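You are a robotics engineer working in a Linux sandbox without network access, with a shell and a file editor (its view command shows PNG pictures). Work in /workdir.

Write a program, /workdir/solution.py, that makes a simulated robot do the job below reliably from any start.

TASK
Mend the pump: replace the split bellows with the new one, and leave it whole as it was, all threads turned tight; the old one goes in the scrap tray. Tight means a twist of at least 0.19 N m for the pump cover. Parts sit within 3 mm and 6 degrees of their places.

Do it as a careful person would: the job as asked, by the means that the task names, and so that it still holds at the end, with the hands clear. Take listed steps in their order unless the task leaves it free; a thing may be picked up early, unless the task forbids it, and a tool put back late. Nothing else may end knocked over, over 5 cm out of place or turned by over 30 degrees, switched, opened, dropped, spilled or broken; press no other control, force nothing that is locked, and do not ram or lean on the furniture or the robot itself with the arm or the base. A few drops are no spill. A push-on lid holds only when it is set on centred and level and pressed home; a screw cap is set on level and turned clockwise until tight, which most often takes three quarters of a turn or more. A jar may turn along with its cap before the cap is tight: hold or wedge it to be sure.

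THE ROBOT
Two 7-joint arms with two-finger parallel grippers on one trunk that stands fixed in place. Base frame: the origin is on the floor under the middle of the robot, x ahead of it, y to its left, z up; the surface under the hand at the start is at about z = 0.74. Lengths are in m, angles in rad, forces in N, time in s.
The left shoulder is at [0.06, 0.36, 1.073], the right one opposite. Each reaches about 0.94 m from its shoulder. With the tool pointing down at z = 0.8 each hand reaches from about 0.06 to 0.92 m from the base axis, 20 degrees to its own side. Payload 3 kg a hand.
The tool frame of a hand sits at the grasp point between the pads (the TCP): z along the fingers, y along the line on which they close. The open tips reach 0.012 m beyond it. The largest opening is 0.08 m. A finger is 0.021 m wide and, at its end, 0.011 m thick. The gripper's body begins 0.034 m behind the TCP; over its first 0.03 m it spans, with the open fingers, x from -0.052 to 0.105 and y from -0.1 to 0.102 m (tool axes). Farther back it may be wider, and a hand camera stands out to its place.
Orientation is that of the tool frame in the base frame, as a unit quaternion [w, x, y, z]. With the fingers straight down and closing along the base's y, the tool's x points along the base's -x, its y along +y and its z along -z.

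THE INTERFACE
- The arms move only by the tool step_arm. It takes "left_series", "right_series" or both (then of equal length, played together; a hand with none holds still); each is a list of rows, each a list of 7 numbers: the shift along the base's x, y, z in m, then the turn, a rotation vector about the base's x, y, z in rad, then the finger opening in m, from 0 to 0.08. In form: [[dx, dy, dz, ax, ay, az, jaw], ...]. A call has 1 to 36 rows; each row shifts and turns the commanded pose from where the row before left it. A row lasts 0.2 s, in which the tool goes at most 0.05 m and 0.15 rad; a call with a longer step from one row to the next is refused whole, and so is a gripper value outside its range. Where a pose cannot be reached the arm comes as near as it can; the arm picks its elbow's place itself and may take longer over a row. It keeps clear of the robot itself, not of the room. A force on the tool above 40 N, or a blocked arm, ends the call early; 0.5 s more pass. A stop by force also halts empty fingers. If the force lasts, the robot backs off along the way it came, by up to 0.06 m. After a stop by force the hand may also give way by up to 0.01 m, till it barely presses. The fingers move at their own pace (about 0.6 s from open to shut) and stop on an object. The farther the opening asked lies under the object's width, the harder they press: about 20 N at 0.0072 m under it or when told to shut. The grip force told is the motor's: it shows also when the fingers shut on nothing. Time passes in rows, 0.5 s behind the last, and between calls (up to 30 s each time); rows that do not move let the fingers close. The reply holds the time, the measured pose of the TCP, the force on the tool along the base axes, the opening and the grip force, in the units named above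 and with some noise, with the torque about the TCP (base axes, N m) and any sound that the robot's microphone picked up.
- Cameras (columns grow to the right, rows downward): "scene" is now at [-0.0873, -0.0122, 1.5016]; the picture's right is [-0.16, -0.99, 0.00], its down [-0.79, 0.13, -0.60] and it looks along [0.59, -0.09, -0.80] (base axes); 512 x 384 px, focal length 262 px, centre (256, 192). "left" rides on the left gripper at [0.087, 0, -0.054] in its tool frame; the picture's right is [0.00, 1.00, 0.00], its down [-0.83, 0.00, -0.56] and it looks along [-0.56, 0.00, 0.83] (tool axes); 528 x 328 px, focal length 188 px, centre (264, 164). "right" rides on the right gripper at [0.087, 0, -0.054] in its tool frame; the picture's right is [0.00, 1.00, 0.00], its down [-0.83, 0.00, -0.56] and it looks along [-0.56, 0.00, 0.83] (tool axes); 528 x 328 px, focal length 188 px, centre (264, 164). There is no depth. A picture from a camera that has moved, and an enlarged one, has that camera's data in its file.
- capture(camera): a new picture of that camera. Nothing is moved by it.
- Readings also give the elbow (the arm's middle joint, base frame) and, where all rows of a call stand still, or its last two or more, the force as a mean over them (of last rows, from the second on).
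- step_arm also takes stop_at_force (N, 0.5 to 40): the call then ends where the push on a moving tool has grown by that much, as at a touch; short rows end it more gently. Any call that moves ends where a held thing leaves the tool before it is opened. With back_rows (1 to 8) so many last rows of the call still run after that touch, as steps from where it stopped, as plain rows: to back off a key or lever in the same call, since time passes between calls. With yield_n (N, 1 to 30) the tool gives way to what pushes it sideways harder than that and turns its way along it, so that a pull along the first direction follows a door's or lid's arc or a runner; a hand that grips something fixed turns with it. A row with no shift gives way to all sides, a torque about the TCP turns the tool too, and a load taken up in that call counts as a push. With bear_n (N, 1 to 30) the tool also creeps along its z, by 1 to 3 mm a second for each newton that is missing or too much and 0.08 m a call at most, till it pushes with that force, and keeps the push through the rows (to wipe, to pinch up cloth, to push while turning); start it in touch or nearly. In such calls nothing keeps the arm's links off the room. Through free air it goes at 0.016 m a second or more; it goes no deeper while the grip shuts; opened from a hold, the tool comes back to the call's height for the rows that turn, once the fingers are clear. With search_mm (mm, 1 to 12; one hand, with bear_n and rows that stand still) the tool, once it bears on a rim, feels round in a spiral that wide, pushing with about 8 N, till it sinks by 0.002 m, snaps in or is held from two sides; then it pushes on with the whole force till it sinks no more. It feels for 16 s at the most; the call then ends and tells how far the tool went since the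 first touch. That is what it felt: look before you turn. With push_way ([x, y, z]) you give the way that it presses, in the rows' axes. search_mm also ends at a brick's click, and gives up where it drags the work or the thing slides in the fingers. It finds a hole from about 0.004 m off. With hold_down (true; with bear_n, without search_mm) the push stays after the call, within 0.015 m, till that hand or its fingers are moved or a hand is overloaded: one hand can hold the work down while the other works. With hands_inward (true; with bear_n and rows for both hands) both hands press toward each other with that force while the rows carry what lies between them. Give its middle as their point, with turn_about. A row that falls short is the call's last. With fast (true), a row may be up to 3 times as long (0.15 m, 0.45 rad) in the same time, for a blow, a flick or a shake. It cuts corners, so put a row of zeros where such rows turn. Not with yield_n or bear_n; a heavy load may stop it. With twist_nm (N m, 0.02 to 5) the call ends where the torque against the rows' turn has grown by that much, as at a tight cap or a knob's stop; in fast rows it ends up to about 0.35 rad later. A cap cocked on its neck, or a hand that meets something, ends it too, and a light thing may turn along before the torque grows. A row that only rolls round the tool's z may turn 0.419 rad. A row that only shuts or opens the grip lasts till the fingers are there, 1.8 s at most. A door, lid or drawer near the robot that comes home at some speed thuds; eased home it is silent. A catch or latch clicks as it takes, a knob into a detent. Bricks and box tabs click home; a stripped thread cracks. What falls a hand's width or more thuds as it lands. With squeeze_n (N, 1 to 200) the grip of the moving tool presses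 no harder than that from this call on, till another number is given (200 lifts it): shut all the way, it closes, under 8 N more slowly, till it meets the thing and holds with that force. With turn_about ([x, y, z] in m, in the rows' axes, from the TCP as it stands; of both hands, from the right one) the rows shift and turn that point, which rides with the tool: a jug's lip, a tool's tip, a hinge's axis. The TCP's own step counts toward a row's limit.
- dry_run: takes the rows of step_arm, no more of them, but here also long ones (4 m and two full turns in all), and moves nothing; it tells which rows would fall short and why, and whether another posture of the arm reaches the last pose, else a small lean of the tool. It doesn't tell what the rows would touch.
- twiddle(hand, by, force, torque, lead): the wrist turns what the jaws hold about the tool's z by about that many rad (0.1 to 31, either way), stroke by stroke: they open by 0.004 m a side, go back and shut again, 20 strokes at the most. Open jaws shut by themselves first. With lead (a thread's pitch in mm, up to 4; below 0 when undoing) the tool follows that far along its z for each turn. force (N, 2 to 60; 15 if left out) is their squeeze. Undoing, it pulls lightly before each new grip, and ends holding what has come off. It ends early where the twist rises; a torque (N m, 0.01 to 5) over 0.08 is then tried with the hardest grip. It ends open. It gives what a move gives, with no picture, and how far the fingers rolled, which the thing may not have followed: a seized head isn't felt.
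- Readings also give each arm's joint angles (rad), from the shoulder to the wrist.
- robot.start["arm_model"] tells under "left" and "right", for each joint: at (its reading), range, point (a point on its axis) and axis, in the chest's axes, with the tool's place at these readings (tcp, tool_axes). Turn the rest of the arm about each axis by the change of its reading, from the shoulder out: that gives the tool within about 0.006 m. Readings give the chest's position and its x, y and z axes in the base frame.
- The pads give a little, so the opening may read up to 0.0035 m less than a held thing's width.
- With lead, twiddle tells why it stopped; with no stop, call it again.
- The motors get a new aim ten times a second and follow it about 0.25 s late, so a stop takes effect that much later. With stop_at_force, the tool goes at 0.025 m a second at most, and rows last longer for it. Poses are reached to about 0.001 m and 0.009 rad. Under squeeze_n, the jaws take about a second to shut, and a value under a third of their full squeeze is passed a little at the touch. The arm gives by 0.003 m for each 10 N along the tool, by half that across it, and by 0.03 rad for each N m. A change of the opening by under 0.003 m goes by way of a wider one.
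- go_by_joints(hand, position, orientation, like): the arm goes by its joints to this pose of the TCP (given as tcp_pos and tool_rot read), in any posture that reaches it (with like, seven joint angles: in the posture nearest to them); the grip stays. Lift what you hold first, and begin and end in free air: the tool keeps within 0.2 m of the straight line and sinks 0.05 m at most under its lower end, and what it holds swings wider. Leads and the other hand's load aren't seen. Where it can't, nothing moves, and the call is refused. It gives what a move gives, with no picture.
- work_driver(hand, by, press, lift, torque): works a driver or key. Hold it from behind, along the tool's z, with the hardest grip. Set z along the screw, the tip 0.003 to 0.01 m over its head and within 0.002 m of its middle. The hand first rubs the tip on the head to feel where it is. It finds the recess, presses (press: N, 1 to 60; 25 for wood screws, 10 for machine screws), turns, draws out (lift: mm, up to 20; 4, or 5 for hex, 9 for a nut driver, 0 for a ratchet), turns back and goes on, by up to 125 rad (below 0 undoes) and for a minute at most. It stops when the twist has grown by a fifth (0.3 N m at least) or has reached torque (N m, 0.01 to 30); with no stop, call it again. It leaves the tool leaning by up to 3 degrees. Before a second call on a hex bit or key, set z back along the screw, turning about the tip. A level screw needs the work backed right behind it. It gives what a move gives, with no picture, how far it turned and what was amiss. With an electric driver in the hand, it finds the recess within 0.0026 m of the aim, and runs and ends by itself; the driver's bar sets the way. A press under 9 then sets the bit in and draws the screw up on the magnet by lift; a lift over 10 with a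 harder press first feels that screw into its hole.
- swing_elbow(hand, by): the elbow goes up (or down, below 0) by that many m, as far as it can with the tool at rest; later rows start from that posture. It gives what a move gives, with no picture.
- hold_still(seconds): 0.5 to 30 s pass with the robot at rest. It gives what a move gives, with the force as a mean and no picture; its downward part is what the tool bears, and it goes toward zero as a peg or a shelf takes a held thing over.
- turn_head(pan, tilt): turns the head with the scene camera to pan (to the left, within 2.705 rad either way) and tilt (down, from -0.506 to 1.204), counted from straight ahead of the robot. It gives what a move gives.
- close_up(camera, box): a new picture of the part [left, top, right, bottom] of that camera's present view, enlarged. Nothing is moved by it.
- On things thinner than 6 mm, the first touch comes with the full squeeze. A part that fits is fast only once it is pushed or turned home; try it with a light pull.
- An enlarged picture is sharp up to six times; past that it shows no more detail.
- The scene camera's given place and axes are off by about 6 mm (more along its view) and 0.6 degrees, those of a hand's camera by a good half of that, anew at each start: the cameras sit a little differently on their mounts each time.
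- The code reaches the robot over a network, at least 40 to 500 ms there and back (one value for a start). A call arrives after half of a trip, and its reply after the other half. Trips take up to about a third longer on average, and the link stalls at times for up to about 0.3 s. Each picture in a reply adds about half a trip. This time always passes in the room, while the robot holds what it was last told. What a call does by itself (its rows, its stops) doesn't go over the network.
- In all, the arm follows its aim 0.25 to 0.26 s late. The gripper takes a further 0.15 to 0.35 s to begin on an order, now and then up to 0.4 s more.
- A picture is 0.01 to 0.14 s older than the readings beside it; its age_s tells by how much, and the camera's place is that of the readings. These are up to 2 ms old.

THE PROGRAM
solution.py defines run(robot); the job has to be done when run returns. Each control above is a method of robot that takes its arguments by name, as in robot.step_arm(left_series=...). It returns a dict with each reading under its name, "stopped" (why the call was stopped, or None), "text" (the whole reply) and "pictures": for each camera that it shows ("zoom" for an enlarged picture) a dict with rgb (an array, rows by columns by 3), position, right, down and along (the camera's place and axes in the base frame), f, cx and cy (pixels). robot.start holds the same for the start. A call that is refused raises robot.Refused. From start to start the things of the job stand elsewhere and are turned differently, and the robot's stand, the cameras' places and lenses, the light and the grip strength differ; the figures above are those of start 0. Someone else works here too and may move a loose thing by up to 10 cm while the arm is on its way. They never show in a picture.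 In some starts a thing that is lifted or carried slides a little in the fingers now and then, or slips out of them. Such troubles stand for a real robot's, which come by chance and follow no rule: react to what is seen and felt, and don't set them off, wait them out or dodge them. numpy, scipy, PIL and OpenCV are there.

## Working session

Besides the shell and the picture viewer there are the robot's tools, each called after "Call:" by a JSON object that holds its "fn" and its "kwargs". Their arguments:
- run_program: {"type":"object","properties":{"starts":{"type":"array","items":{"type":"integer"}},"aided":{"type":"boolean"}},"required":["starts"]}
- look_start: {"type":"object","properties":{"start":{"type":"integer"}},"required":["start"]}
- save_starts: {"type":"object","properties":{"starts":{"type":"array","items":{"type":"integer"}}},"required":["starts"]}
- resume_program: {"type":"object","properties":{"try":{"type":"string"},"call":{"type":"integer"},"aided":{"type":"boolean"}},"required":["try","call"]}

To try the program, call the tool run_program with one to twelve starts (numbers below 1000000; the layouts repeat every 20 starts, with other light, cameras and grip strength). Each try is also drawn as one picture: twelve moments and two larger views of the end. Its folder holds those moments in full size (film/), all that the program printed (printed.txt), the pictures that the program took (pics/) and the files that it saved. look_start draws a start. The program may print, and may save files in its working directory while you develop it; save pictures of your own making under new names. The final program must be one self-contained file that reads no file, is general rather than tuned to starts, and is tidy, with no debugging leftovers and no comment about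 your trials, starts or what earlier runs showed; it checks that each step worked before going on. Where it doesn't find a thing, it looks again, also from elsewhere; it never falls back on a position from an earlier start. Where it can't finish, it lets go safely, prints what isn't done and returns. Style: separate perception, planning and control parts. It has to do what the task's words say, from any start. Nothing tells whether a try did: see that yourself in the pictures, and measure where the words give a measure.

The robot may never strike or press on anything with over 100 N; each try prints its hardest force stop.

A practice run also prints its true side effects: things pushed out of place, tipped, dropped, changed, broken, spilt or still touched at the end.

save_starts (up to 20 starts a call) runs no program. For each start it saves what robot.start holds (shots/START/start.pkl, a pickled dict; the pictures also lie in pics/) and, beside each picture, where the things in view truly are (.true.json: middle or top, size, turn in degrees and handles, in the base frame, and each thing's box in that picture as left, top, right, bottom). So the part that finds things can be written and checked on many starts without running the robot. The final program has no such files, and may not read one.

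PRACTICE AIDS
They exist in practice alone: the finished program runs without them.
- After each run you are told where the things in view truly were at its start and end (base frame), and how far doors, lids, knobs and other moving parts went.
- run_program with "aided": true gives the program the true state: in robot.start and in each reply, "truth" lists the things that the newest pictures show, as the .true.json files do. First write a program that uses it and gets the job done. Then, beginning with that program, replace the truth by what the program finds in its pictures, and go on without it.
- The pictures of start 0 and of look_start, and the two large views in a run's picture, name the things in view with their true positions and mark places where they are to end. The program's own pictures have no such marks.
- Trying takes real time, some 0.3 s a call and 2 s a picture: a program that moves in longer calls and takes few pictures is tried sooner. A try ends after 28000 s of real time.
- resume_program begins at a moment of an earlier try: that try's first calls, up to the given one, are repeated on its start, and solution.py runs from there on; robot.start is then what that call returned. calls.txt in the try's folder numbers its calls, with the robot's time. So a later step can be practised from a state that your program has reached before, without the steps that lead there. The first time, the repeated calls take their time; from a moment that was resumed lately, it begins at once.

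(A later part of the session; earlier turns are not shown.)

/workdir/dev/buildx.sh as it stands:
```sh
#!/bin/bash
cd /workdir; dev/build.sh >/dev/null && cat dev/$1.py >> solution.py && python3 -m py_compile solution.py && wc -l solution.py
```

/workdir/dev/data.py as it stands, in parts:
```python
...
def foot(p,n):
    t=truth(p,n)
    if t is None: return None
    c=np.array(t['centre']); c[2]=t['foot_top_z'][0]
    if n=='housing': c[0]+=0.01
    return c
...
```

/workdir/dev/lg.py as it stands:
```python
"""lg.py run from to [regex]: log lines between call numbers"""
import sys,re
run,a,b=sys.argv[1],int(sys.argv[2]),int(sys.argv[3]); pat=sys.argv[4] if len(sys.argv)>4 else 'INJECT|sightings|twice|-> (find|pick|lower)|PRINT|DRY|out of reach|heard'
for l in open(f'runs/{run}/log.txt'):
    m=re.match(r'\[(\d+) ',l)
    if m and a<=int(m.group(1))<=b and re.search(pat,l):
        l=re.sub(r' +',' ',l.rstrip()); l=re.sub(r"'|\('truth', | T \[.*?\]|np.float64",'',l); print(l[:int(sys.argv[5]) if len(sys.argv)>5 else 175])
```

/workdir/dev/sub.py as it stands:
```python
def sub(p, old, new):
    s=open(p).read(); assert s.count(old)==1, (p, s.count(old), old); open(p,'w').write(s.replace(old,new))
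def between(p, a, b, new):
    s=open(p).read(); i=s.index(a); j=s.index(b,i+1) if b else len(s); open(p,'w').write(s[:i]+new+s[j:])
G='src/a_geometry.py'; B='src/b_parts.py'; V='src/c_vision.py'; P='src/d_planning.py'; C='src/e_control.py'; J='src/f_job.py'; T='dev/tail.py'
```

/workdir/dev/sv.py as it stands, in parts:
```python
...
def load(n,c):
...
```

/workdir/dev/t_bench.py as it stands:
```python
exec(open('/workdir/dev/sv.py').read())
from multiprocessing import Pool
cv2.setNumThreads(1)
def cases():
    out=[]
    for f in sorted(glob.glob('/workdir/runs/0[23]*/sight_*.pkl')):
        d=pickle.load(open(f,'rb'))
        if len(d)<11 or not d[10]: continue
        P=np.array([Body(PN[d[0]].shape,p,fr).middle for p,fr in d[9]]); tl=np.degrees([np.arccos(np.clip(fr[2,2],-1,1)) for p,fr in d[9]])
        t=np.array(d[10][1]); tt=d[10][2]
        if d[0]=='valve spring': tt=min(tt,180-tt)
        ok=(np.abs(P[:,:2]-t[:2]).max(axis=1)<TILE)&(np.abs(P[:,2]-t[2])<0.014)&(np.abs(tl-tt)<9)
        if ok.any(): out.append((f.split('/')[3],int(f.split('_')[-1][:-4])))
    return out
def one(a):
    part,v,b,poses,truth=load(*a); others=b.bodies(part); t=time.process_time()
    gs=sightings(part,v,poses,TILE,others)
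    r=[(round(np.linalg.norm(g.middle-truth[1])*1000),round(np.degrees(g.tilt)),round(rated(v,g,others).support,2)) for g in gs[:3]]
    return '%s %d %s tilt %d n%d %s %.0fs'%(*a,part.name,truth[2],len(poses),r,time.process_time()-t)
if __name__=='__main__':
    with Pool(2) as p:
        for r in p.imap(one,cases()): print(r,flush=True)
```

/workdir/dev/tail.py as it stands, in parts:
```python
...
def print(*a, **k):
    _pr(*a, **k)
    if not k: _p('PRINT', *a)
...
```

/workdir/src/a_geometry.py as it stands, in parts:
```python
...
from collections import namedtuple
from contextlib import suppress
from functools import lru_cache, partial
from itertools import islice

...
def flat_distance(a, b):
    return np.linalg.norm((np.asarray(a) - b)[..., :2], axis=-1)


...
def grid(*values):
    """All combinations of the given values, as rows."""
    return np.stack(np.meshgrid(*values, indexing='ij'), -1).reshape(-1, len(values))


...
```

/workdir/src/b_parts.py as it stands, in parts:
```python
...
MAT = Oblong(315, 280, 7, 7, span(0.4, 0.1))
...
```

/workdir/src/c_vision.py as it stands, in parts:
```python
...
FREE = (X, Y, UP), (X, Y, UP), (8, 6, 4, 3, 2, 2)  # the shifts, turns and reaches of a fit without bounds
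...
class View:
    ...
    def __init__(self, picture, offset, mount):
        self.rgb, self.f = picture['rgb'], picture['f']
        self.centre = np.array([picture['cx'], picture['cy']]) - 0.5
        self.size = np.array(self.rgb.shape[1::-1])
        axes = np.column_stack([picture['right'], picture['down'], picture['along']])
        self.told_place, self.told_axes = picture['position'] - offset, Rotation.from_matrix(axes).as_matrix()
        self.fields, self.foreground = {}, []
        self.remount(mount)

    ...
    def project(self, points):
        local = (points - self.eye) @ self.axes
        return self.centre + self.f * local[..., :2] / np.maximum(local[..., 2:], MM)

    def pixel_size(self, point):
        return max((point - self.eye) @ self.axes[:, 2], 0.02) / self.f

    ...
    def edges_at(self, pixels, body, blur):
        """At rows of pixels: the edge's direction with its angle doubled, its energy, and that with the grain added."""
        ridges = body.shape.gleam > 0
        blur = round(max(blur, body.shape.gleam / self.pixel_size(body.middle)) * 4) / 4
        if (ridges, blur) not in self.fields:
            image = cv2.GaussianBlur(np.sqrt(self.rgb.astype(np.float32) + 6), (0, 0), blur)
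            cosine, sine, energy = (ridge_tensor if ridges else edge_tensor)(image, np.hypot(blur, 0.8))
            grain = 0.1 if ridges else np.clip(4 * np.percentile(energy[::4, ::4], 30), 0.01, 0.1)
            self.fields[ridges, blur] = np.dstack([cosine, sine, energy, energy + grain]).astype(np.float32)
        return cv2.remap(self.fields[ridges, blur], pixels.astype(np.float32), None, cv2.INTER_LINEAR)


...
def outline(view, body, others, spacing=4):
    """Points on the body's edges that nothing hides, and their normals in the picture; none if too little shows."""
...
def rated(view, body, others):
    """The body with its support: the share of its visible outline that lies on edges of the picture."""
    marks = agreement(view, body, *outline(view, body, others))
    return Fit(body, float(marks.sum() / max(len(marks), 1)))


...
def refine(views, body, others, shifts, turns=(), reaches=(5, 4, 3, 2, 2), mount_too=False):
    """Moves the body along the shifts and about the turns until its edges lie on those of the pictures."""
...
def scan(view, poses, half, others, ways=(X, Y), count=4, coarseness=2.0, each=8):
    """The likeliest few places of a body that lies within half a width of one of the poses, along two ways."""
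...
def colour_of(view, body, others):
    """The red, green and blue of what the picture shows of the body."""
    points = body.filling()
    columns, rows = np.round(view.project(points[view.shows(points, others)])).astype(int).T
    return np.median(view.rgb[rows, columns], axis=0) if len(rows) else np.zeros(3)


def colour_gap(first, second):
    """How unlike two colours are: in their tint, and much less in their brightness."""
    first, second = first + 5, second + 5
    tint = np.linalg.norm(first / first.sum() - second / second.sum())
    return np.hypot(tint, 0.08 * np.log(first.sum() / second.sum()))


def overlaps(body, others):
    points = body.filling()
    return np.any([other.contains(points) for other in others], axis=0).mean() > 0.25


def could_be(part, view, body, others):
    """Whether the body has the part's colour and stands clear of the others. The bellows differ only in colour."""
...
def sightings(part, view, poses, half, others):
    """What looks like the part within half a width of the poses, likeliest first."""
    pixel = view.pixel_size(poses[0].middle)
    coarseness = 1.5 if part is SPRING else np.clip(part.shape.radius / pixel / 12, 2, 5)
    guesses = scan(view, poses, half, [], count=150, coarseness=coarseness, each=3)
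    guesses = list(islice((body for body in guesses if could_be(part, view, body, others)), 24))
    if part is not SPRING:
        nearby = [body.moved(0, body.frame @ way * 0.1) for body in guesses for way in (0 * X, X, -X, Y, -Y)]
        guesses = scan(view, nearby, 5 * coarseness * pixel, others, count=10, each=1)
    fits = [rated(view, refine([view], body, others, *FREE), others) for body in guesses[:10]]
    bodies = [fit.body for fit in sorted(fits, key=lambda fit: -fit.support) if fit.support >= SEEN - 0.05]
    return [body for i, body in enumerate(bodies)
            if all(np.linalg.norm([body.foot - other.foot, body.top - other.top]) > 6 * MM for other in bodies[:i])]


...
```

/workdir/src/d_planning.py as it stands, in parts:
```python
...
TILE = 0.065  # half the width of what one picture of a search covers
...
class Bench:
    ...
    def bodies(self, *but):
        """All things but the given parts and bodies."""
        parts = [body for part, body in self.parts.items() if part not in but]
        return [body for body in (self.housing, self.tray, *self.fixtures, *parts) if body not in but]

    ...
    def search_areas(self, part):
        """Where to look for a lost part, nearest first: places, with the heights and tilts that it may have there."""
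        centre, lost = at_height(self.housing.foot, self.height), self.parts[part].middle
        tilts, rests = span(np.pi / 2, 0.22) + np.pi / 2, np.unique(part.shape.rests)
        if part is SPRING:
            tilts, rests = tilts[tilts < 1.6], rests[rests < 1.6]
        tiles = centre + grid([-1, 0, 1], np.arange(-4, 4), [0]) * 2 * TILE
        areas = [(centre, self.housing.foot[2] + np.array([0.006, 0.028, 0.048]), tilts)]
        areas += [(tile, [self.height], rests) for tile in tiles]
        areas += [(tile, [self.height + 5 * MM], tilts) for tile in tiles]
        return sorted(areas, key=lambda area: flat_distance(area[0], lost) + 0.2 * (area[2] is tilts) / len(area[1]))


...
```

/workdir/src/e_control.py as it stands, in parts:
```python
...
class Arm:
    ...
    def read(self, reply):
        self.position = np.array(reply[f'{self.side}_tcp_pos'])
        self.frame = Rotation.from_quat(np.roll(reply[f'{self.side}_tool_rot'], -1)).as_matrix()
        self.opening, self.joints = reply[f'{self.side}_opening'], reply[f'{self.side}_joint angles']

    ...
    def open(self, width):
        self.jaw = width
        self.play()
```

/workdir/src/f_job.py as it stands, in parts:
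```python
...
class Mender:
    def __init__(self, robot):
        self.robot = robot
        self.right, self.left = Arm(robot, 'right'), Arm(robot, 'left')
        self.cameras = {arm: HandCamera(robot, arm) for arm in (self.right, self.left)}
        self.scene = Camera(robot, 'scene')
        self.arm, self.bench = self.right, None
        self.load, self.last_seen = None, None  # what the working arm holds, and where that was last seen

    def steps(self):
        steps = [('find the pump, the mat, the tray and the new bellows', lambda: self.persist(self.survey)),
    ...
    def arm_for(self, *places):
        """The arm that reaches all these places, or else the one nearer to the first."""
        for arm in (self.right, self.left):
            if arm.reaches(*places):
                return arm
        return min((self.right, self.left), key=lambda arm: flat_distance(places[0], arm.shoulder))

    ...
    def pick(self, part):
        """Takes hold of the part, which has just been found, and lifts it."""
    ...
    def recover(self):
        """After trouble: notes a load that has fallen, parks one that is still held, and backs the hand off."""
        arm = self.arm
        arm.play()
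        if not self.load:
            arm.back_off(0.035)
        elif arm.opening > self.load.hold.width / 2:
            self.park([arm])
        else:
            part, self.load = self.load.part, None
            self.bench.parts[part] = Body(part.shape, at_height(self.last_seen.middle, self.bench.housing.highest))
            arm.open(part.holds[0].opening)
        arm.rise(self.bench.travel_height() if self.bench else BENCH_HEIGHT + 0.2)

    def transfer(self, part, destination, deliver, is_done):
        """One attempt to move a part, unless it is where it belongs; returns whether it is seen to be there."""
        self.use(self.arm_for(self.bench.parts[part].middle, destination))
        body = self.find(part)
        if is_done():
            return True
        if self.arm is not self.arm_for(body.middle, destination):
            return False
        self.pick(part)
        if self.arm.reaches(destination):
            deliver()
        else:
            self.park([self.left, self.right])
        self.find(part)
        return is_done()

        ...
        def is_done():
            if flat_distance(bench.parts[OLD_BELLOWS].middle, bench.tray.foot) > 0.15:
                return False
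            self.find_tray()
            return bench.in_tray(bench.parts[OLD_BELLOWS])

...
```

View /workdir/m1.png

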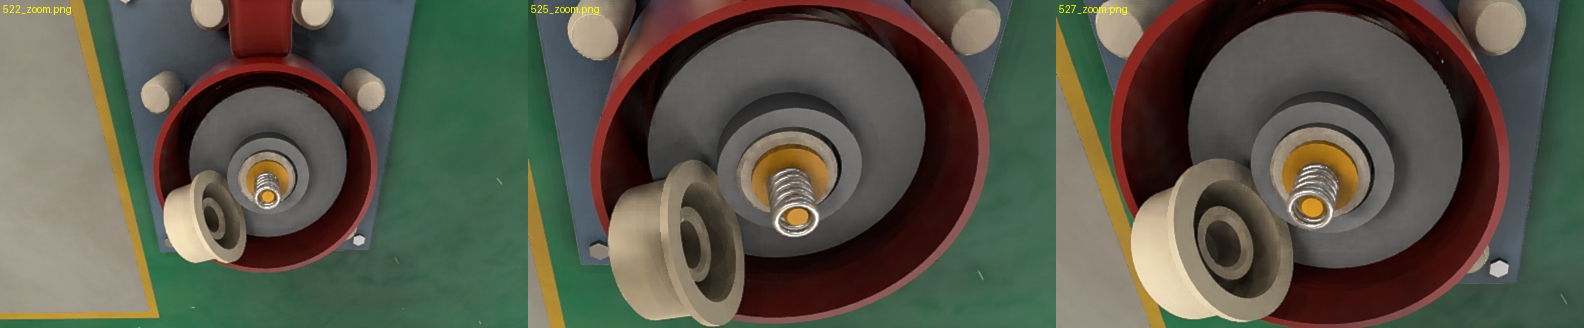

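```bash
cd /workdir; cat dev/sv.py; cat > /tmp/d.py <<'E'
exec(open('/workdir/dev/sv.py').read())
part,v,b,poses,truth=load('038_start13',471); others=b.bodies(part); T=np.array(truth[1])
pixel=v.pixel_size(poses[0].middle); co=np.clip(part.shape.radius/pixel/12,2,5); print(pixel,co)
gs=scan(v,poses,TILE,[],count=3000,coarseness=co,each=3)
n=0
for i,g in enumerate(gs):
    if flat_distance(g.middle,T)<0.015 and abs(np.degrees(g.tilt)-103)<25:
        print(i,np.round((g.middle-T)*1000),round(np.degrees(g.tilt)),np.round(g.axis,2),could_be(part,v,g,others),overlaps(g,others),round(colour_gap(colour_of(v,g,others),part.colour),3),round(rated(v,refine([v],g,others,*FREE),others).support,2)); n+=1
        if n>8: break
print([ (i,np.round(g.middle,3).tolist(),round(np.degrees(g.tilt))) for i,g in enumerate(gs[:150]) if could_be(part,v,g,others)][:30])
E
python3 /tmp/d.py
```

```text
exec(open('/workdir/dev/views.py').read())
PN={p.name:p for p in (OLD_BELLOWS,*STACK)}
def load(n,c):
    d=pickle.load(open('/workdir/runs/%s/sight_%d.pkl'%(n,c),'rb'))
    v=View(dict(rgb=d[1],f=d[2],cx=d[3][0]+.5,cy=d[3][1]+.5,position=d[4],right=d[5][:,0],down=d[5][:,1],along=d[5][:,2]),np.zeros(3),np.zeros(6))
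    v.foreground=[Body(Fingers(o),f,fr) for o,f,fr in d[6]]
    h=d[8]; log=open('/workdir/runs/%s/log.txt'%n).read()
    t=[float(x) for x in re.findall(r'\((\S+) (\S+) (\S+) tilt',re.search(r'-> survey.*',log).group(0))[2]]
    b=Bench(Body(CLOSED_PUMP,h),Body(MAT,[h[0],h[1]-0.24,0.74]),Body(TRAY,t),Body(BELLOWS,[h[0]+0.2,h[1]+0.3,0.74]))
    b.parts={PN[k]:Body(PN[k].shape,f,fr) for k,f,fr in d[7]}
    part=PN[d[0]]
    return part,v,b,[Body(part.shape,f,fr) for f,fr in d[9]],d[10]
def draw(v,bodies,others,name):
    im=v.rgb[:,:,::-1].copy()
    for b,c in zip(bodies,[(0,255,0),(255,0,255),(255,255,0),(0,0,255)]):
        for p in v.project(outline(v,b,others)[0]): cv2.circle(im,tuple(int(round(x)) for x in p),1,c,-1)
    cv2.imwrite(name,im)
0.0006367540332103511 3.4026744294698648
144 [  6.  -2. -10.] 101 [ 0.43 -0.88 -0.2 ] True False 0.022 0.85
217 [ 8. -4. -9.] 124 [ 0.59 -0.59 -0.56] True False 0.014 0.44
233 [ 1. -2. -5.] 79 [-0.43  0.88  0.2 ] True False 0.023 0.31
330 [-8.  4. 10.] 101 [ 0.43 -0.88 -0.2 ] True False 0.027 0.85
363 [10. -2. -9.] 124 [ 0.72 -0.42 -0.56] True False 0.023 0.46
495 [12. -1. -9.] 124 [ 0.8  -0.22 -0.56] True False 0.023 0.46
501 [12. -6. -9.] 112 [ 0.69 -0.61 -0.38] True False 0.024 0.42
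510 [  2.   6. -29.] 90 [-0.16  0.99  0.  ] False True 0.063 0.41
520 [ 8. -2. -7.] 90 [ 0.47 -0.88  0.  ] True False 0.024 0.63
[(36, [0.62, -0.014, 0.826], 56), (37, [0.618, -0.013, 0.826], 56), (45, [0.62, -0.016, 0.815], 11), (55, [0.627, -0.017, 0.815], 11), (56, [0.628, -0.014, 0.819], 22), (57, [0.627, -0.014, 0.815], 11), (61, [0.621, -0.016, 0.81], 0), (62, [0.658, -0.058, 0.802], 34), (63, [0.669, -0.06, 0.784], 79), (64, [0.628, -0.016, 0.81], 0), (69, [0.627, -0.017, 0.819], 22), (80, [0.618, -0.016, 0.815], 11), (84, [0.622, -0.014, 0.826], 68), (86, [0.616, -0.017, 0.819], 22), (89, [0.62, -0.014, 0.825], 45), (95, [0.627, -0.012, 0.815], 11), (96, [0.62, -0.012, 0.825], 45), (97, [0.617, -0.009, 0.826], 56), (98, [0.627, -0.017, 0.815], 11), (103, [0.62, -0.012, 0.825], 45), (104, [0.623, -0.012, 0.822], 34), (107, [0.622, -0.016, 0.826], 56), (109, [0.625, -0.016, 0.822], 34), (110, [0.625, -0.016, 0.822], 34), (114, [0.625, -0.016, 0.819], 22), (116, [0.62, -0.016, 0.815], 11), (117, [0.616, -0.009, 0.825], 45), (121, [0.618, -0.016, 0.819], 22), (122, [0.658, -0.056, 0.802], 34), (124, [0.623, -0.014, 0.822], 34)]
```

```bash
cd /workdir; cat dev/views.py | head -20; cat dev/E.py; time python3 dev/t_bench.py > /tmp/bench0.txt; cat /tmp/bench0.txt
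```

```text
import sys,os,glob,json,re,pickle,time
exec(open('/workdir/dev/E.py').read()); exec(open('/workdir/src/d_planning.py').read())
class Run:
    def __init__(s,name):
        s.dir=run='/workdir/runs/'+name
        calls=[l.split() for l in open(run+'/calls.txt') if l.strip() and l.split()[0].isdigit()]
        shots=[int(c[0]) for c in calls if c[3] in('close_up','capture')]
        files=[f for f in sorted(glob.glob(run+'/pics/*.png'),key=lambda f:int(os.path.basename(f).split('_')[0])) if not os.path.basename(f).startswith('000')]
        s.files=dict(zip(shots,files)); s.log=open(run+'/log.txt').read()
        s.mount=np.array(re.search(r'calibrate .* mount \[(.*?)\]',s.log).group(1).split(),float)/1000
        st=pickle.load(open('/workdir/shots/%s/start.pkl'%name.split('start')[1],'rb'))
        s.offset=st['pictures']['right']['position']-np.array(st['right_tcp_pos'])-Rotation.from_quat(np.roll(st['right_tool_rot'],-1)).as_matrix()@CAMERA_PLACE
    def view(s,call):
        f=s.files[call]; p={k:np.array(v) if isinstance(v,list) else v for k,v in json.load(open(f[:-4]+'.json')).items()}
        p['rgb']=cv2.imread(f)[:,:,::-1].copy(); return View(p,s.offset,s.mount)
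    def bench(s,gone):
        h=[float(x) for x in re.search(r'calibrate \((\S+) (\S+) (\S+)',s.log).groups()]
        b=Bench(Body(CLOSED_PUMP,h),Body(MAT,[h[0],h[1]-0.24,0.74]),Body(TRAY,[h[0],h[1]+0.3,0.74]),Body(BELLOWS,[h[0]+0.2,h[1]+0.3,0.74]))
        for p in gone: del b.parts[p]
        return b
import os
for _f in ('a_geometry','b_parts','c_vision'):
    exec(compile(open('/workdir/src/%s.py'%_f).read(),_f,'exec'))
028_start3 144 valve spring tilt 0 n32 [(7, 6, 0.92)] 3s
028_start3 232 valve spring tilt 0 n163 [(5, 3, 0.89), (1, 2, 0.71)] 9s
028_start9 114 valve spring tilt 0 n489 [(13, 45, 0.78), (17, 47, 0.59), (10, 16, 0.57)] 30s
029_start3 140 valve spring tilt 0 n32 [(7, 2, 0.92)] 3s
029_start3 207 vent valve tilt 115 n80 [(5, 115, 0.63)] 7s
029_start3 373 vent valve tilt 0 n80 [(11, 176, 0.84), (2, 1, 0.83)] 7s
029_start3 431 vent valve tilt 0 n293 [(1, 1, 0.86)] 13s
029_start9 118 valve spring tilt 10 n489 [(11, 46, 0.63), (15, 33, 0.59), (10, 17, 0.57)] 27s
030_start3 126 valve spring tilt 0 n32 [(6, 7, 0.95)] 3s
030_start3 165 vent valve tilt 115 n80 [(5, 115, 0.65)] 7s
030_start3 223 vent valve tilt 115 n80 [(4, 115, 0.72)] 6s
030_start3 465 valve spring tilt 90 n489 [(4, 95, 0.66), (6, 85, 0.54)] 26s
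030_start9 118 valve spring tilt 16 n489 [(37, 33, 0.66), (15, 29, 0.62), (34, 36, 0.6)] 27s
031_start11 319 pressure plate tilt 0 n2 [(1, 0, 0.92), (7, 180, 0.77), (2, 173, 0.65)] 2s
031_start11 413 new bellows tilt 0 n879 [(2, 0, 0.74), (15, 180, 0.73), (31, 145, 0.54)] 26s
032_start10 229 pump cover tilt 46 n293 [(1, 46, 0.64)] 6s
032_start11 288 split bellows tilt 139 n293 [(1, 139, 0.71), (16, 41, 0.57)] 13s
032_start12 128 pump cover tilt 0 n2 [(8, 179, 0.75), (1, 1, 0.72), (1, 172, 0.61)] 2s
032_start12 432 new bellows tilt 127 n293 [(2, 127, 0.68), (9, 127, 0.57)] 10s
037_start10 128 pump button tilt 180 n30 [(1, 180, 0.85), (9, 10, 0.47)] 5s
037_start10 163 pump button tilt 101 n30 [(2, 101, 0.82)] 3s
037_start11 322 new bellows tilt 0 n45 [(2, 0, 0.71), (13, 161, 0.46), (13, 150, 0.45)] 5s
037_start11 376 vent valve tilt 55 n80 [(3, 56, 0.57)] 7s
037_start11 459 pump button tilt 180 n30 [(1, 179, 0.86), (10, 3, 0.51)] 5s
037_start12 169 pump button tilt 0 n30 [(2, 1, 0.73), (5, 172, 0.65), (10, 173, 0.58)] 4s
037_start12 265 pressure plate tilt 0 n2 [(1, 0, 0.88), (7, 179, 0.78), (4, 172, 0.64)] 2s
037_start12 329 new bellows tilt 0 n45 [(14, 156, 0.93), (6, 156, 0.69), (2, 0, 0.67)] 7s
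038_start11 298 new bellows tilt 0 n45 [(16, 165, 0.84), (15, 180, 0.72), (14, 149, 0.71)] 6s
038_start11 483 pump button tilt 37 n879 [(2, 38, 0.73), (9, 31, 0.58)] 20s
038_start13 189 pressure plate tilt 0 n879 [(0, 0, 0.85)] 14s
038_start13 471 pump button tilt 103 n879 [(45, 16, 0.54), (47, 6, 0.48)] 20s
real	3m4.757s
user	5m34.108s
sys	0m3.792s
```

```bash
cd /workdir; cat > /tmp/p.py <<'E'
exec(open('dev/sub.py').read())
sub(G,'from contextlib import suppress\n','from contextlib import suppress\nfrom copy import copy\n')
sub(V,"        self.fields, self.foreground = {}, []\n","        self.fields, self.foreground, self.heed = {}, [], 1.0\n")
sub(V,'''            self.fields[ridges, blur] = np.dstack([cosine, sine, energy, energy + grain]).astype(np.float32)
        return cv2.remap(self.fields[ridges, blur], pixels.astype(np.float32), None, cv2.INTER_LINEAR)
''','''            self.fields[ridges, blur] = np.float32(np.dstack([cosine * self.heed, sine * self.heed, energy, energy + grain]))
        return cv2.remap(self.fields[ridges, blur], pixels.astype(np.float32), None, cv2.INTER_LINEAR)

    def blind_to(self, bodies):
        """The same view, in which the edges of these bodies count for little."""
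        view = copy(self)
        view.fields, view.heed = {}, np.ones(self.rgb.shape[:2])
        for body in bodies:
            for column, row in self.project(outline(self, body, bodies, 2)[0]):
                cv2.circle(view.heed, (round(column), round(row)), 3, 0.3, cv2.FILLED)
        return view
''')
sub(V,"    guesses = scan(view, poses, half, [], count=150","    guesses = scan(view.blind_to(others), poses, half, [], count=150")
E
python3 /tmp/p.py; time python3 dev/t_bench.py > /tmp/bench1.txt; diff <(sed 's/ [0-9]*s$//' /tmp/bench0.txt) <(sed 's/ [0-9]*s$//' /tmp/bench1.txt) | grep '^[<>]'
```

```text
< 029_start9 118 valve spring tilt 10 n489 [(11, 46, 0.63), (15, 33, 0.59), (10, 17, 0.57)]
> 029_start9 118 valve spring tilt 10 n489 [(16, 45, 0.68), (10, 17, 0.57), (39, 18, 0.55)]
< 030_start3 465 valve spring tilt 90 n489 [(4, 95, 0.66), (6, 85, 0.54)]
< 030_start9 118 valve spring tilt 16 n489 [(37, 33, 0.66), (15, 29, 0.62), (34, 36, 0.6)]
> 030_start3 465 valve spring tilt 90 n489 [(4, 95, 0.67), (6, 85, 0.54)]
> 030_start9 118 valve spring tilt 16 n489 [(15, 29, 0.62), (13, 45, 0.59), (15, 46, 0.58)]
< 032_start10 229 pump cover tilt 46 n293 [(1, 46, 0.64)]
> 032_start10 229 pump cover tilt 46 n293 [(1, 46, 0.64), (8, 45, 0.45)]
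< 038_start11 483 pump button tilt 37 n879 [(2, 38, 0.73), (9, 31, 0.58)]
< 038_start13 189 pressure plate tilt 0 n879 [(0, 0, 0.85)]
< 038_start13 471 pump button tilt 103 n879 [(45, 16, 0.54), (47, 6, 0.48)]
> 038_start11 483 pump button tilt 37 n879 [(2, 38, 0.72), (9, 31, 0.58)]
> 038_start13 189 pressure plate tilt 0 n879 [(0, 0, 0.85), (8, 15, 0.46)]
> 038_start13 471 pump button tilt 103 n879 [(1, 102, 0.85), (47, 6, 0.48)]
real	3m37.123s
user	6m34.822s
sys	0m2.694s
```

```bash
cd /workdir; cat > /tmp/p.py <<'E'
exec(open('dev/sub.py').read())
sub(V,'''            self.fields[ridges, blur] = np.float32(np.dstack([cosine * self.heed, sine * self.heed, energy, energy + grain]))
''','''            layers = cosine * self.heed, sine * self.heed, energy, energy + grain
            self.fields[ridges, blur] = np.dstack(layers).astype(np.float32)
''')
sub(P,'''        tiles = centre + grid([-1, 0, 1], np.arange(-4, 4), [0]) * 2 * TILE
''','''        tiles = centre + grid([-1, 0, 1], np.arange(-3, 4), [0]) * 2 * TILE
        tiles = tiles[tiles[:, 1] > self.mat.foot[1] - MAT.radius]  # what lies beyond the mat is not part of the job
''')
E
python3 /tmp/p.py; grep -h "> survey" runs/03[56]*/log.txt | python3 -c "
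import sys,re
for l in sys.stdin:
    v=[list(map(float,m)) for m in re.findall(r'\((\S+) (\S+) (\S+) tilt',l)]
    print([round(v[i][j]-v[0][j],3) for i in (1,2,3) for j in (0,1)])
"; echo "1.0 bellows cover" > dev/drop.cfg; dev/buildx.sh x_drop
```

```text
[0.014, -0.243, -0.082, 0.172, 0.114, 0.198]
[0.007, -0.242, 0.011, 0.198, 0.154, 0.147]
[0.017, -0.245, -0.068, 0.228, 0.1, 0.249]
[0.011, -0.253, -0.107, 0.262, 0.083, 0.232]
[0.007, -0.239, -0.037, 0.23, 0.147, 0.163]
[0.015, -0.243, -0.049, 0.275, 0.113, 0.184]
[0.016, -0.242, -0.076, 0.195, 0.128, 0.233]
[0.007, -0.254, -0.078, 0.203, 0.111, 0.17]
[0.009, -0.245, 0.009, 0.266, 0.17, 0.072]
[0.016, -0.242, -0.023, 0.232, 0.205, 0.216]
[0.014, -0.244, -0.051, 0.195, 0.13, 0.176]
[0.01, -0.242, 0.043, 0.211, 0.159, 0.061]
[0.012, -0.243, -0.079, 0.188, 0.077, 0.161]
[0.014, -0.239, -0.098, 0.172, 0.124, 0.169]
[0.01, -0.245, -0.004, 0.188, 0.154, 0.231]
[0.006, -0.243, -0.074, 0.28, 0.07, 0.186]
1743 solution.py
```

Call:
{"fn": "run_program", "kwargs": {"starts": [12,14,15], "aided": true}}

```text
start 12: the program ran to its end; ended at 1335 s after 767 calls; force stops 0; side effects: none; picture: runs/039_start12/film.png
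truly, at the start (base frame, m): new bellows middle [0.628, 0.131, 0.763], turned -11.0 degrees; pump button middle [0.53, -0.12, 0.818], turned -90.0 degrees; pump cover middle [0.53, -0.12, 0.814], turned -90.0 degrees; scrap tray top [0.46, 0.112, 0.744], turned -87.0 degrees; pump lid housing middle [0.52, -0.12, 0.779], turned -90.0 degrees; scrap tray middle [0.46, 0.112, 0.755], turned -87.0 degrees; leaflet middle [0.831, -0.102, 0.873], turned -90.0 degrees
truly, at the end (base frame, m): new bellows middle [0.53, -0.121, 0.778], turned 49.0 degrees; pump button middle [0.53, -0.121, 0.818], turned -89.0 degrees; pump cover middle [0.53, -0.12, 0.814], turned -22.0 degrees; split bellows middle [0.458, 0.112, 0.767], turned -30.0 degrees; scrap tray top [0.46, 0.112, 0.744], turned -87.0 degrees; spare stopper middle [0.5, -0.65, 0.755], turned 90.0 degrees; cream spares box left inner wall middle [0.507, -0.772, 0.741], turned to 0.0 degrees (shut 90.0, open 0.0); cream spares box left wall top middle [0.507, -0.804, 0.741], turned to 0.0 degrees (shut 90.0, open 0.0)
truly, parts that move: cream spares box left inner wall turns from 90 (shut) to 0 (open) degrees: 0 at the start, 0 to 0 on the way, 0 at the end; cream spares box left back ear turns from 90 (shut) to 0 (open) degrees: 0 at the start, 0 to 0 on the way, 0 at the end; cream spares box left outer wall turns from 90 (shut) to 0 (open) degrees: -0 at the start, -0 to -0 on the way, -0 at the end; cream spares box left lid wing turns from 90 (shut) to 0 (open) degrees: 0 at the start, 0 to 0 on the way, 0 at the end; cream spares box left front ear turns from 90 (shut) to 0 (open) degrees: -0 at the start, -0 to -0 on the way, -0 at the end; cream spares box left wall top turns from 90 (shut)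 to 0 (open) degrees: 0 at the start, 0 to 0 on the way, 0 at the end
Once more: injected drop of the pump cover.
Once more: injected drop of the pump cover.
Once more: injected drop of the split bellows.
Once more: the right hand cannot get at the split bellows.
Once more: injected drop of the split bellows.
Once more: the new bellows is not before the fingers.
Once more: injected drop of the new bellows.
Once more: injected drop of the new bellows.
The pump is mended.

start 14: the program ran to its end; ended at 798 s after 521 calls; force stops 0; side effects: none; picture: runs/039_start14/film.png
truly, at the start (base frame, m): new bellows middle [0.658, 0.114, 0.763], turned -164.0 degrees; pump button middle [0.53, -0.12, 0.818], turned -90.0 degrees; pump cover middle [0.53, -0.12, 0.814], turned -90.0 degrees; scrap tray top [0.454, 0.079, 0.744], turned -85.0 degrees; pump lid housing middle [0.52, -0.12, 0.779], turned -90.0 degrees; scrap tray middle [0.454, 0.079, 0.755], turned -85.0 degrees; leaflet middle [0.896, -0.147, 0.873], turned -83.0 degrees
truly, at the end (base frame, m): new bellows middle [0.531, -0.12, 0.778], turned -164.0 degrees; pump button middle [0.531, -0.12, 0.818], turned -89.0 degrees; pump cover middle [0.53, -0.119, 0.814], turned 10.0 degrees; split bellows middle [0.452, 0.067, 0.767], turned -99.0 degrees; scrap tray top [0.454, 0.079, 0.744], turned -85.0 degrees; spare stopper middle [0.5, -0.65, 0.755], turned 90.0 degrees; cream spares box left inner wall middle [0.507, -0.772, 0.741], turned to 0.0 degrees (shut 90.0, open 0.0); cream spares box left wall top middle [0.507, -0.804, 0.741], turned to 0.0 degrees (shut 90.0, open 0.0)
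truly, parts that move: cream spares box left inner wall turns from 90 (shut) to 0 (open) degrees: 0 at the start, 0 to 0 on the way, 0 at the end; cream spares box left outer wall turns from 90 (shut) to 0 (open) degrees: -0 at the start, -0 to -0 on the way, -0 at the end; cream spares box left front ear turns from 90 (shut) to 0 (open) degrees: -0 at the start, -0 to -0 on the way, -0 at the end; cream spares box left back ear turns from 90 (shut) to 0 (open) degrees: 0 at the start, 0 to 0 on the way, 0 at the end; cream spares box left wall top turns from 90 (shut) to 0 (open) degrees: 0 at the start, 0 to 0 on the way, 0 at the end
Once more: injected drop of the pump cover.
Once more: injected drop of the pump cover.
Once more: injected drop of the split bellows.
Once more: injected drop of the new bellows.
The pump is mended.

start 15: the program ran to its end; ended at 1141 s after 667 calls; force stops 0; side effects: pump bellows old was dropped, not set down; picture: runs/039_start15/film.png
truly, at the start (base frame, m): new bellows middle [0.741, -0.051, 0.763], turned 12.0 degrees; pump button middle [0.63, -0.22, 0.818], turned -90.0 degrees; pump cover middle [0.63, -0.22, 0.814], turned -90.0 degrees; scrap tray top [0.555, -0.02, 0.744], turned -66.0 degrees; scrap tray middle [0.555, -0.02, 0.755], turned -66.0 degrees; pump lid housing middle [0.62, -0.22, 0.779], turned -90.0 degrees
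truly, at the end (base frame, m): new bellows middle [0.63, -0.219, 0.778], turned 10.0 degrees; pump button middle [0.629, -0.221, 0.818], turned -92.0 degrees; pump cover middle [0.629, -0.22, 0.814], turned -33.0 degrees; split bellows middle [0.545, -0.031, 0.767], turned -89.0 degrees; scrap tray top [0.555, -0.02, 0.744], turned -66.0 degrees; spare stopper middle [0.6, -0.75, 0.755], turned 90.0 degrees; pump lid housing middle [0.619, -0.22, 0.779], turned -89.0 degrees
truly, parts that move: cream spares box left inner wall turns from 90 (shut) to 0 (open) degrees: 0 at the start, 0 to 0 on the way, 0 at the end; cream spares box left wall top turns from 90 (shut) to 0 (open) degrees: 0 at the start, 0 to 0 on the way, 0 at the end; cream spares box left back ear turns from 90 (shut) to 0 (open) degrees: 0 at the start, 0 to 0 on the way, 0 at the end; cream spares box left outer wall turns from 90 (shut) to 0 (open) degrees: -0 at the start, -0 to -0 on the way, -0 at the end; cream spares box left lid wing turns from 90 (shut) to 0 (open) degrees: 0 at the start, 0 to 0 on the way, 0 at the end; cream spares box left front ear turns from 90 (shut) to 0 (open) degrees: -0 at the start, -0 to -0 on the way, -0 at the end
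Once more: injected drop of the pump cover.
Once more: injected drop of the split bellows.
Once more: injected drop of the new bellows.
Once more: the right arm was stopped: stopped in row 8 (right hand): the held thing left the tool; the commanded pose is now the measured one.
Once more: the right arm was stopped: stopped in row 7 (right hand): the held thing left the tool; the commanded pose is now the measured one.
Once more: injected drop of the pump cover.
The pump is mended.
```

```bash
cd /workdir; python3 dev/lg.py 039_start15 0 900 "INJECT|-> (search|pick|lower)|PRINT|left the|heard" 210 | sed -n '12,60p'; echo; python3 dev/lg.py 039_start14 0 900 "INJECT split|find.*0\.76[5-9]\]|find_tray|heard" 170
```

```text
[190 322] -> pick (op, 0.0454, hold, 0, grip, (-0.0000 0.0000 0.0184 tilt 179.8), rot, [-0.0, 0.0, -0.0])
[201 340] -> lower (gap 0.0, off, [0.1, 0.4], tilt 0, rot, [-0.0, 0.0, -0.0])
[218 369] -> pick (op, 0.0316, hold, 0, grip, (0.0006 0.0000 0.0457 tilt 179.9), rot, [-0.0, 0.0, -0.0])
[218 369] INJECT split bellows from pump row 7 of 8
[220 376] PRINT Once more: injected drop of the split bellows.
[262 473] -> search ([0.5451, -0.0314, 0.768], tilt 0, [0.545, -0.031, 0.767], 0))
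[273 495] -> pick (op, 0.0311, hold, 0, grip, (0.0004 0.0000 0.0458 tilt 179.9), rot, [-0.0, -0.0, -0.01])
[273 495] INJECT new bellows from bench row 1 of 7
[275 502] PRINT Once more: injected drop of the new bellows.
[303 563] -> search ([0.7023, -0.1146, 0.7708], tilt 10, [0.702, -0.115, 0.77], 10))
[314 582] -> pick (op, 0.0308, hold, 0, grip, (0.0004 0.0000 0.0455 tilt 179.7), rot, [-0.17, -0.0, -0.0])
[321 594] -> lower (gap -0.0, off, [-0.1, 0.3], tilt 0, rot, [-0.0, -0.0, -0.01])
[338 616] -> pick (op, 0.0456, hold, 0, grip, (0.0005 -0.0000 0.0168 tilt 179.9), rot, [-0.0, -0.0, -0.01])
[339 619] step [0.6432, -0.3552, 0.8397] F [0.0, 0.6, -0.4] op 0.0295 stopped in row 8 (right hand): the held thing left the tool; the commanded pose is now the measured one
[339 619] PRINT Once more: the right arm was stopped: stopped in row 8 (right hand): the held thing left the tool; the commanded pose is now the measured one.
[352 634] -> search ([0.6314, -0.4415, 0.7631], tilt 20, [0.632, -0.441, 0.762], 20))
[360 647] step [0.629, -0.4442, 0.845] F [-0.4, 0.1, 0.5] op 0.0288 stopped in row 7 (right hand): the held thing left the tool; the commanded pose is now the measured one
[360 647] TROUBLE in pick the right arm was stopped: stopped in row 7 (right hand): the held thing left the tool; the commanded pose is now the measured one
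[360 647] PRINT Once more: the right arm was stopped: stopped in row 7 (right hand): the held thing left the tool; the commanded pose is now the measured one.
[373 662] -> search ([0.6302, -0.4412, 0.7631], tilt 20, [0.631, -0.441, 0.762], 20))
[384 678] -> pick (op, 0.0447, hold, 0, grip, (0.0004 -0.0000 0.0177 tilt 180.0), rot, [0.17, -0.31, -0.05])
[391 690] -> lower (gap -0.1, off, [0.7, -0.3], tilt 0, rot, [0.0, 0.01, 0.0])
[409 715] -> pick (op, 0.045, hold, 0, grip, (-0.0005 0.0000 0.0165 tilt 179.6), rot, [0.0, 0.01, -0.0])
[418 729] -> lower (gap -0.1, off, [-0.1, 0.8], tilt 0, rot, [0.0, 0.01, -0.0])
[433 750] -> pick (op, 0.0069, hold, 0, grip, (-0.0001 -0.0000 0.0263 tilt 179.9), rot, [-0.0, 0.0, 0.0])
[442 763] -> lower (gap -0.2, off, [-0.3, 0.0], tilt 0, rot, [0.0, 0.0, 0.0])
[458 787] -> pick (op, 0.0137, hold, 0, grip, (0.0007 0.0000 0.0148 tilt 179.9), rot, [-0.0, 0.0, 0.0])
[469 803] -> lower (gap -0.4, off, [0.2, -0.6], tilt 0, rot, [0.0, 0.0, 0.0])
[485 826] -> pick (op, 0.0431, hold, 0, grip, (0.0004 0.0000 0.0172 tilt 179.8), rot, [-0.0, 0.0, 0.0])
[497 844] -> lower (gap -0.2, off, [1.6, 0.2], tilt 0, rot, [-0.0, 0.01, -0.0])
[514 866] -> pick (op, 0.057, hold, 0, grip, (0.0004 0.0000 0.0279 tilt 179.7), rot, [-0.0, 0.01, -0.0])
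[514 866] INJECT pump cover from bench row 4 of 7
[516 873] PRINT Once more: injected drop of the pump cover.
[565 977] -> search ([0.6571, -0.2989, 0.79], tilt 46, [0.657, -0.299, 0.789], 47))
[576 996] -> pick (op, 0.0565, hold, 0, grip, (-0.0004 0.0000 0.0270 tilt 179.5), rot, [0.77, 0.24, 0.05])
[586 1015] -> lower (gap 0.1, off, [0.6, -1.2], tilt 0, rot, [0.0, 0.01, -0.0])
[607 1044] -> pick (op, 0.0565, hold, 0, grip, (0.0001 0.0000 0.0274 tilt 179.3), rot, [-0.0, 0.01, -0.0])
[618 1061] -> lower (gap 0.2, off, [-0.7, 0.1], tilt 0, rot, [0.0, 0.01, -0.0])
[663 1133] PRINT The pump is mended.

[60 87] step [0.6137, -0.4106, 0.8745] F [-0.5, 0.5, 0.6] op 0.065 heard: thud
[102 166] step [0.6135, -0.4132, 0.8791] F [0.8, -0.6, 0.5] op 0.0651 heard: thud
[222 345] INJECT split bellows from pump row 3 of 7
[260 421] -> find_tray (0.4521 0.0776 0.7408 tilt 0.0)
[272 442] -> find_tray (0.4523 0.0790 0.7408 tilt 0.0)
[285 461] -> find ([0.4526, 0.0678, 0.7685], tilt 0, [0.452, 0.067, 0.767], 0))
[286 461] -> find_tray (0.4549 0.0795 0.7408 tilt 0.0)
[516 790] -> find ([0.4527, 0.0672, 0.7685], tilt 0, [0.452, 0.067, 0.767], 0))
[517 790] -> find_tray (0.4547 0.0791 0.7408 tilt 0.0)
```

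```bash
cd /workdir; cat > /tmp/p.py <<'E'
exec(open('dev/sub.py').read())
sub(J,'''and where that was last seen
''','''and where that was last seen
        self.fallen = None  # a part that has fallen is taken up and set down, even if it lies where it belongs
''')
sub(J,'''            part, self.load = self.load.part, None
''','''            part = self.fallen = self.load.part
            self.load = None
''')
sub(J,'''        if is_done():
            return True
        if self.arm is not self.arm_for(body.middle, destination):
            return False
        self.pick(part)
''','''        if is_done() and part is not self.fallen:
            return True
        if self.arm is not self.arm_for(body.middle, destination):
            return False
        self.fallen = None
        self.pick(part)
''')
E
python3 /tmp/p.py; echo "1.0 split valve" > dev/drop.cfg; dev/buildx.sh x_drop
```

```text
1746 solution.py
```

Call:
{"fn": "run_program", "kwargs": {"starts": [15,16,17], "aided": true}}

```text
start 15: the program ran to its end; ended at 1116 s after 661 calls; force stops 0; side effects: none; picture: runs/040_start15/film.png
truly, at the start (base frame, m): new bellows middle [0.741, -0.051, 0.763], turned 12.0 degrees; pump button middle [0.63, -0.22, 0.818], turned -90.0 degrees; pump cover middle [0.63, -0.22, 0.814], turned -90.0 degrees; scrap tray top [0.555, -0.02, 0.744], turned -66.0 degrees; scrap tray middle [0.555, -0.02, 0.755], turned -66.0 degrees; pump lid housing middle [0.62, -0.22, 0.779], turned -90.0 degrees
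truly, at the end (base frame, m): new bellows middle [0.629, -0.218, 0.778], turned 13.0 degrees; pump button middle [0.63, -0.219, 0.818], turned -86.0 degrees; pump cover middle [0.629, -0.219, 0.814], turned -24.0 degrees; split bellows middle [0.556, -0.022, 0.767], turned -89.0 degrees; scrap tray top [0.555, -0.02, 0.744], turned -66.0 degrees; spare stopper middle [0.6, -0.75, 0.755], turned 90.0 degrees; pump lid housing middle [0.619, -0.22, 0.779], turned -89.0 degrees
truly, parts that move: cream spares box left inner wall turns from 90 (shut) to 0 (open) degrees: 0 at the start, 0 to 0 on the way, 0 at the end; cream spares box left wall top turns from 90 (shut) to 0 (open) degrees: 0 at the start, 0 to 0 on the way, 0 at the end; cream spares box left back ear turns from 90 (shut) to 0 (open) degrees: 0 at the start, 0 to 0 on the way, 0 at the end; cream spares box left outer wall turns from 90 (shut) to 0 (open) degrees: -0 at the start, -0 to -0 on the way, -0 at the end; cream spares box left lid wing turns from 90 (shut) to 0 (open) degrees: 0 at the start, 0 to 0 on the way, 0 at the end; cream spares box left front ear turns from 90 (shut) to 0 (open) degrees: -0 at the start, -0 to -0 on the way, -0 at the end
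Once more: injected drop of the valve spring.
Once more: injected drop of the valve spring.
Once more: there is nothing under the valve spring where it should stand.
Once more: injected drop of the vent valve.
Once more: injected drop of the vent valve.
Once more: the right arm was stopped: stopped in row 1 (right hand): the held thing left the tool; the commanded pose is now the measured one.
Once more: injected drop of the split bellows.
The pump is mended.

start 16: the program ran to its end; ended at 664 s after 260 calls; force stops 0; side effects: none; picture: runs/040_start16/film.png
truly, at the start (base frame, m): new bellows middle [0.698, 0.002, 0.763], turned -79.0 degrees; pump button middle [0.53, -0.07, 0.818], turned -90.0 degrees; pump cover middle [0.53, -0.07, 0.814], turned -90.0 degrees; scrap tray top [0.537, 0.195, 0.744], turned -16.0 degrees; scrap tray middle [0.537, 0.195, 0.755], turned -16.0 degrees; pump lid housing middle [0.52, -0.07, 0.779], turned -90.0 degrees; leaflet middle [0.908, -0.091, 0.873], turned -88.0 degrees
truly, at the end (base frame, m): new bellows middle [0.698, 0.002, 0.763], turned -79.0 degrees; pressure plate middle [0.529, -0.069, 0.792], turned -89.0 degrees; vent valve middle [0.529, -0.069, 0.807], turned -89.0 degrees; valve spring middle [0.515, -0.113, 0.795], turned -2.0 degrees; pump button middle [0.628, -0.249, 0.752], turned -89.0 degrees; pump cover middle [0.609, -0.37, 0.753], turned 65.0 degrees; split bellows middle [0.529, -0.069, 0.778], turned -89.0 degrees; scrap tray top [0.537, 0.195, 0.744], turned -16.0 degrees; spare stopper middle [0.5, -0.6, 0.755], turned 90.0 degrees; cream spares box left inner wall middle [0.507, -0.722, 0.741], turned to 0.0 degrees (shut 90.0, open 0.0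); cream spares box left wall top middle [0.507, -0.754, 0.741], turned to 0.0 degrees (shut 90.0, open 0.0); cream spares box left front ear middle [0.424, -0.797, 0.741], turned to -0.0 degrees (shut 90.0, open 0.0); scrap tray middle [0.537, 0.195, 0.755], turned -16.0 degrees; cream spares box left outer wall middle [0.507, -0.787, 0.741], turned to -0.0 degrees (shut 90.0, open 0.0)
truly, parts that move: cream spares box left inner wall turns from 90 (shut) to 0 (open) degrees: 0 at the start, 0 to 0 on the way, 0 at the end; cream spares box left wall top turns from 90 (shut) to 0 (open) degrees: 0 at the start, 0 to 0 on the way, 0 at the end; cream spares box left front ear turns from 90 (shut) to 0 (open) degrees: -0 at the start, -0 to -0 on the way, -0 at the end; cream spares box left outer wall turns from 90 (shut) to 0 (open) degrees: -0 at the start, -0 to -0 on the way, -0 at the end; cream spares box left back ear turns from 90 (shut) to 0 (open) degrees: 0 at the start, 0 to 0 on the way, 0 at the end; cream spares box left lid wing turns from 90 (shut) to 0 (open) degrees: 0 at the start, 0 to 0 on the way, 0 at the end
Once more: injected drop of the valve spring.
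Gave up: the valve spring is not to be found. Not done: take the valve spring off; take the vent valve off; take the pressure plate off; put the split bellows in the scrap tray; put the new bellows in; put the pressure plate in; put the vent valve in; put the valve spring in; put the pump button in; put the pump cover in; screw the cover tight; see that the split bellows still lies in the tray.

start 17: the program ran to its end; ended at 2250 s after 754 calls; force stops 0; side effects: none; picture: runs/040_start17/film.png
truly, at the start (base frame, m): new bellows middle [0.636, 0.001, 0.763], turned -112.0 degrees; pump button middle [0.43, -0.22, 0.818], turned -90.0 degrees; pump cover middle [0.43, -0.22, 0.814], turned -90.0 degrees; scrap tray top [0.407, 0.017, 0.744], turned -67.0 degrees; scrap tray middle [0.407, 0.017, 0.755], turned -67.0 degrees; pump lid housing middle [0.42, -0.22, 0.779], turned -90.0 degrees; leaflet middle [0.776, -0.298, 0.873], turned -101.0 degrees
truly, at the end (base frame, m): new bellows middle [0.636, 0.001, 0.763], turned -112.0 degrees; pressure plate middle [0.43, -0.221, 0.792], turned -89.0 degrees; vent valve middle [0.43, -0.22, 0.807], turned -90.0 degrees; valve spring middle [0.404, -0.321, 0.747], turned 0.0 degrees; pump button middle [0.531, -0.39, 0.752], turned -85.0 degrees; pump cover middle [0.521, -0.51, 0.753], turned 66.0 degrees; split bellows middle [0.43, -0.221, 0.778], turned -89.0 degrees; scrap tray top [0.407, 0.017, 0.744], turned -67.0 degrees; pump lid housing middle [0.42, -0.22, 0.779], turned -89.0 degrees; spare stopper middle [0.4, -0.75, 0.755], turned 90.0 degrees
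truly, parts that move: cream spares box left inner wall turns from 90 (shut) to 0 (open) degrees: 0 at the start, 0 to 0 on the way, 0 at the end; cream spares box left wall top turns from 90 (shut) to 0 (open) degrees: 0 at the start, 0 to 0 on the way, 0 at the end; cream spares box left back ear turns from 90 (shut) to 0 (open) degrees: 0 at the start, 0 to 0 on the way, 0 at the end; cream spares box left outer wall turns from 90 (shut) to 0 (open) degrees: -0 at the start, -0 to -0 on the way, -0 at the end; cream spares box left lid wing turns from 90 (shut) to 0 (open) degrees: 0 at the start, 0 to 0 on the way, 0 at the end; cream spares box left front ear turns from 90 (shut) to 0 (open) degrees: -0 at the start, -0 to -0 on the way, -0 at the end
Once more: injected drop of the valve spring.
Once more: the right arm does not reach [0.301 0.17  0.935].
Once more: the right arm does not reach [0.301 0.17  0.935].
Once more: the right arm does not reach [0.301 0.17  0.935].
Once more: the right arm does not reach [0.301 0.17  0.935].
Once more: the right arm does not reach [0.301 0.17  0.935].
Once more: the right arm does not reach [0.301 0.17  0.935].
Once more: the right arm does not reach [0.301 0.17  0.935].
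Gave up: the right arm does not reach [0.301 0.17  0.935]. Not done: take the valve spring off; take the vent valve off; take the pressure plate off; put the split bellows in the scrap tray; put the new bellows in; put the pressure plate in; put the vent valve in; put the valve spring in; put the pump button in; put the pump cover in; screw the cover tight; see that the split bellows still lies in the tray.
```

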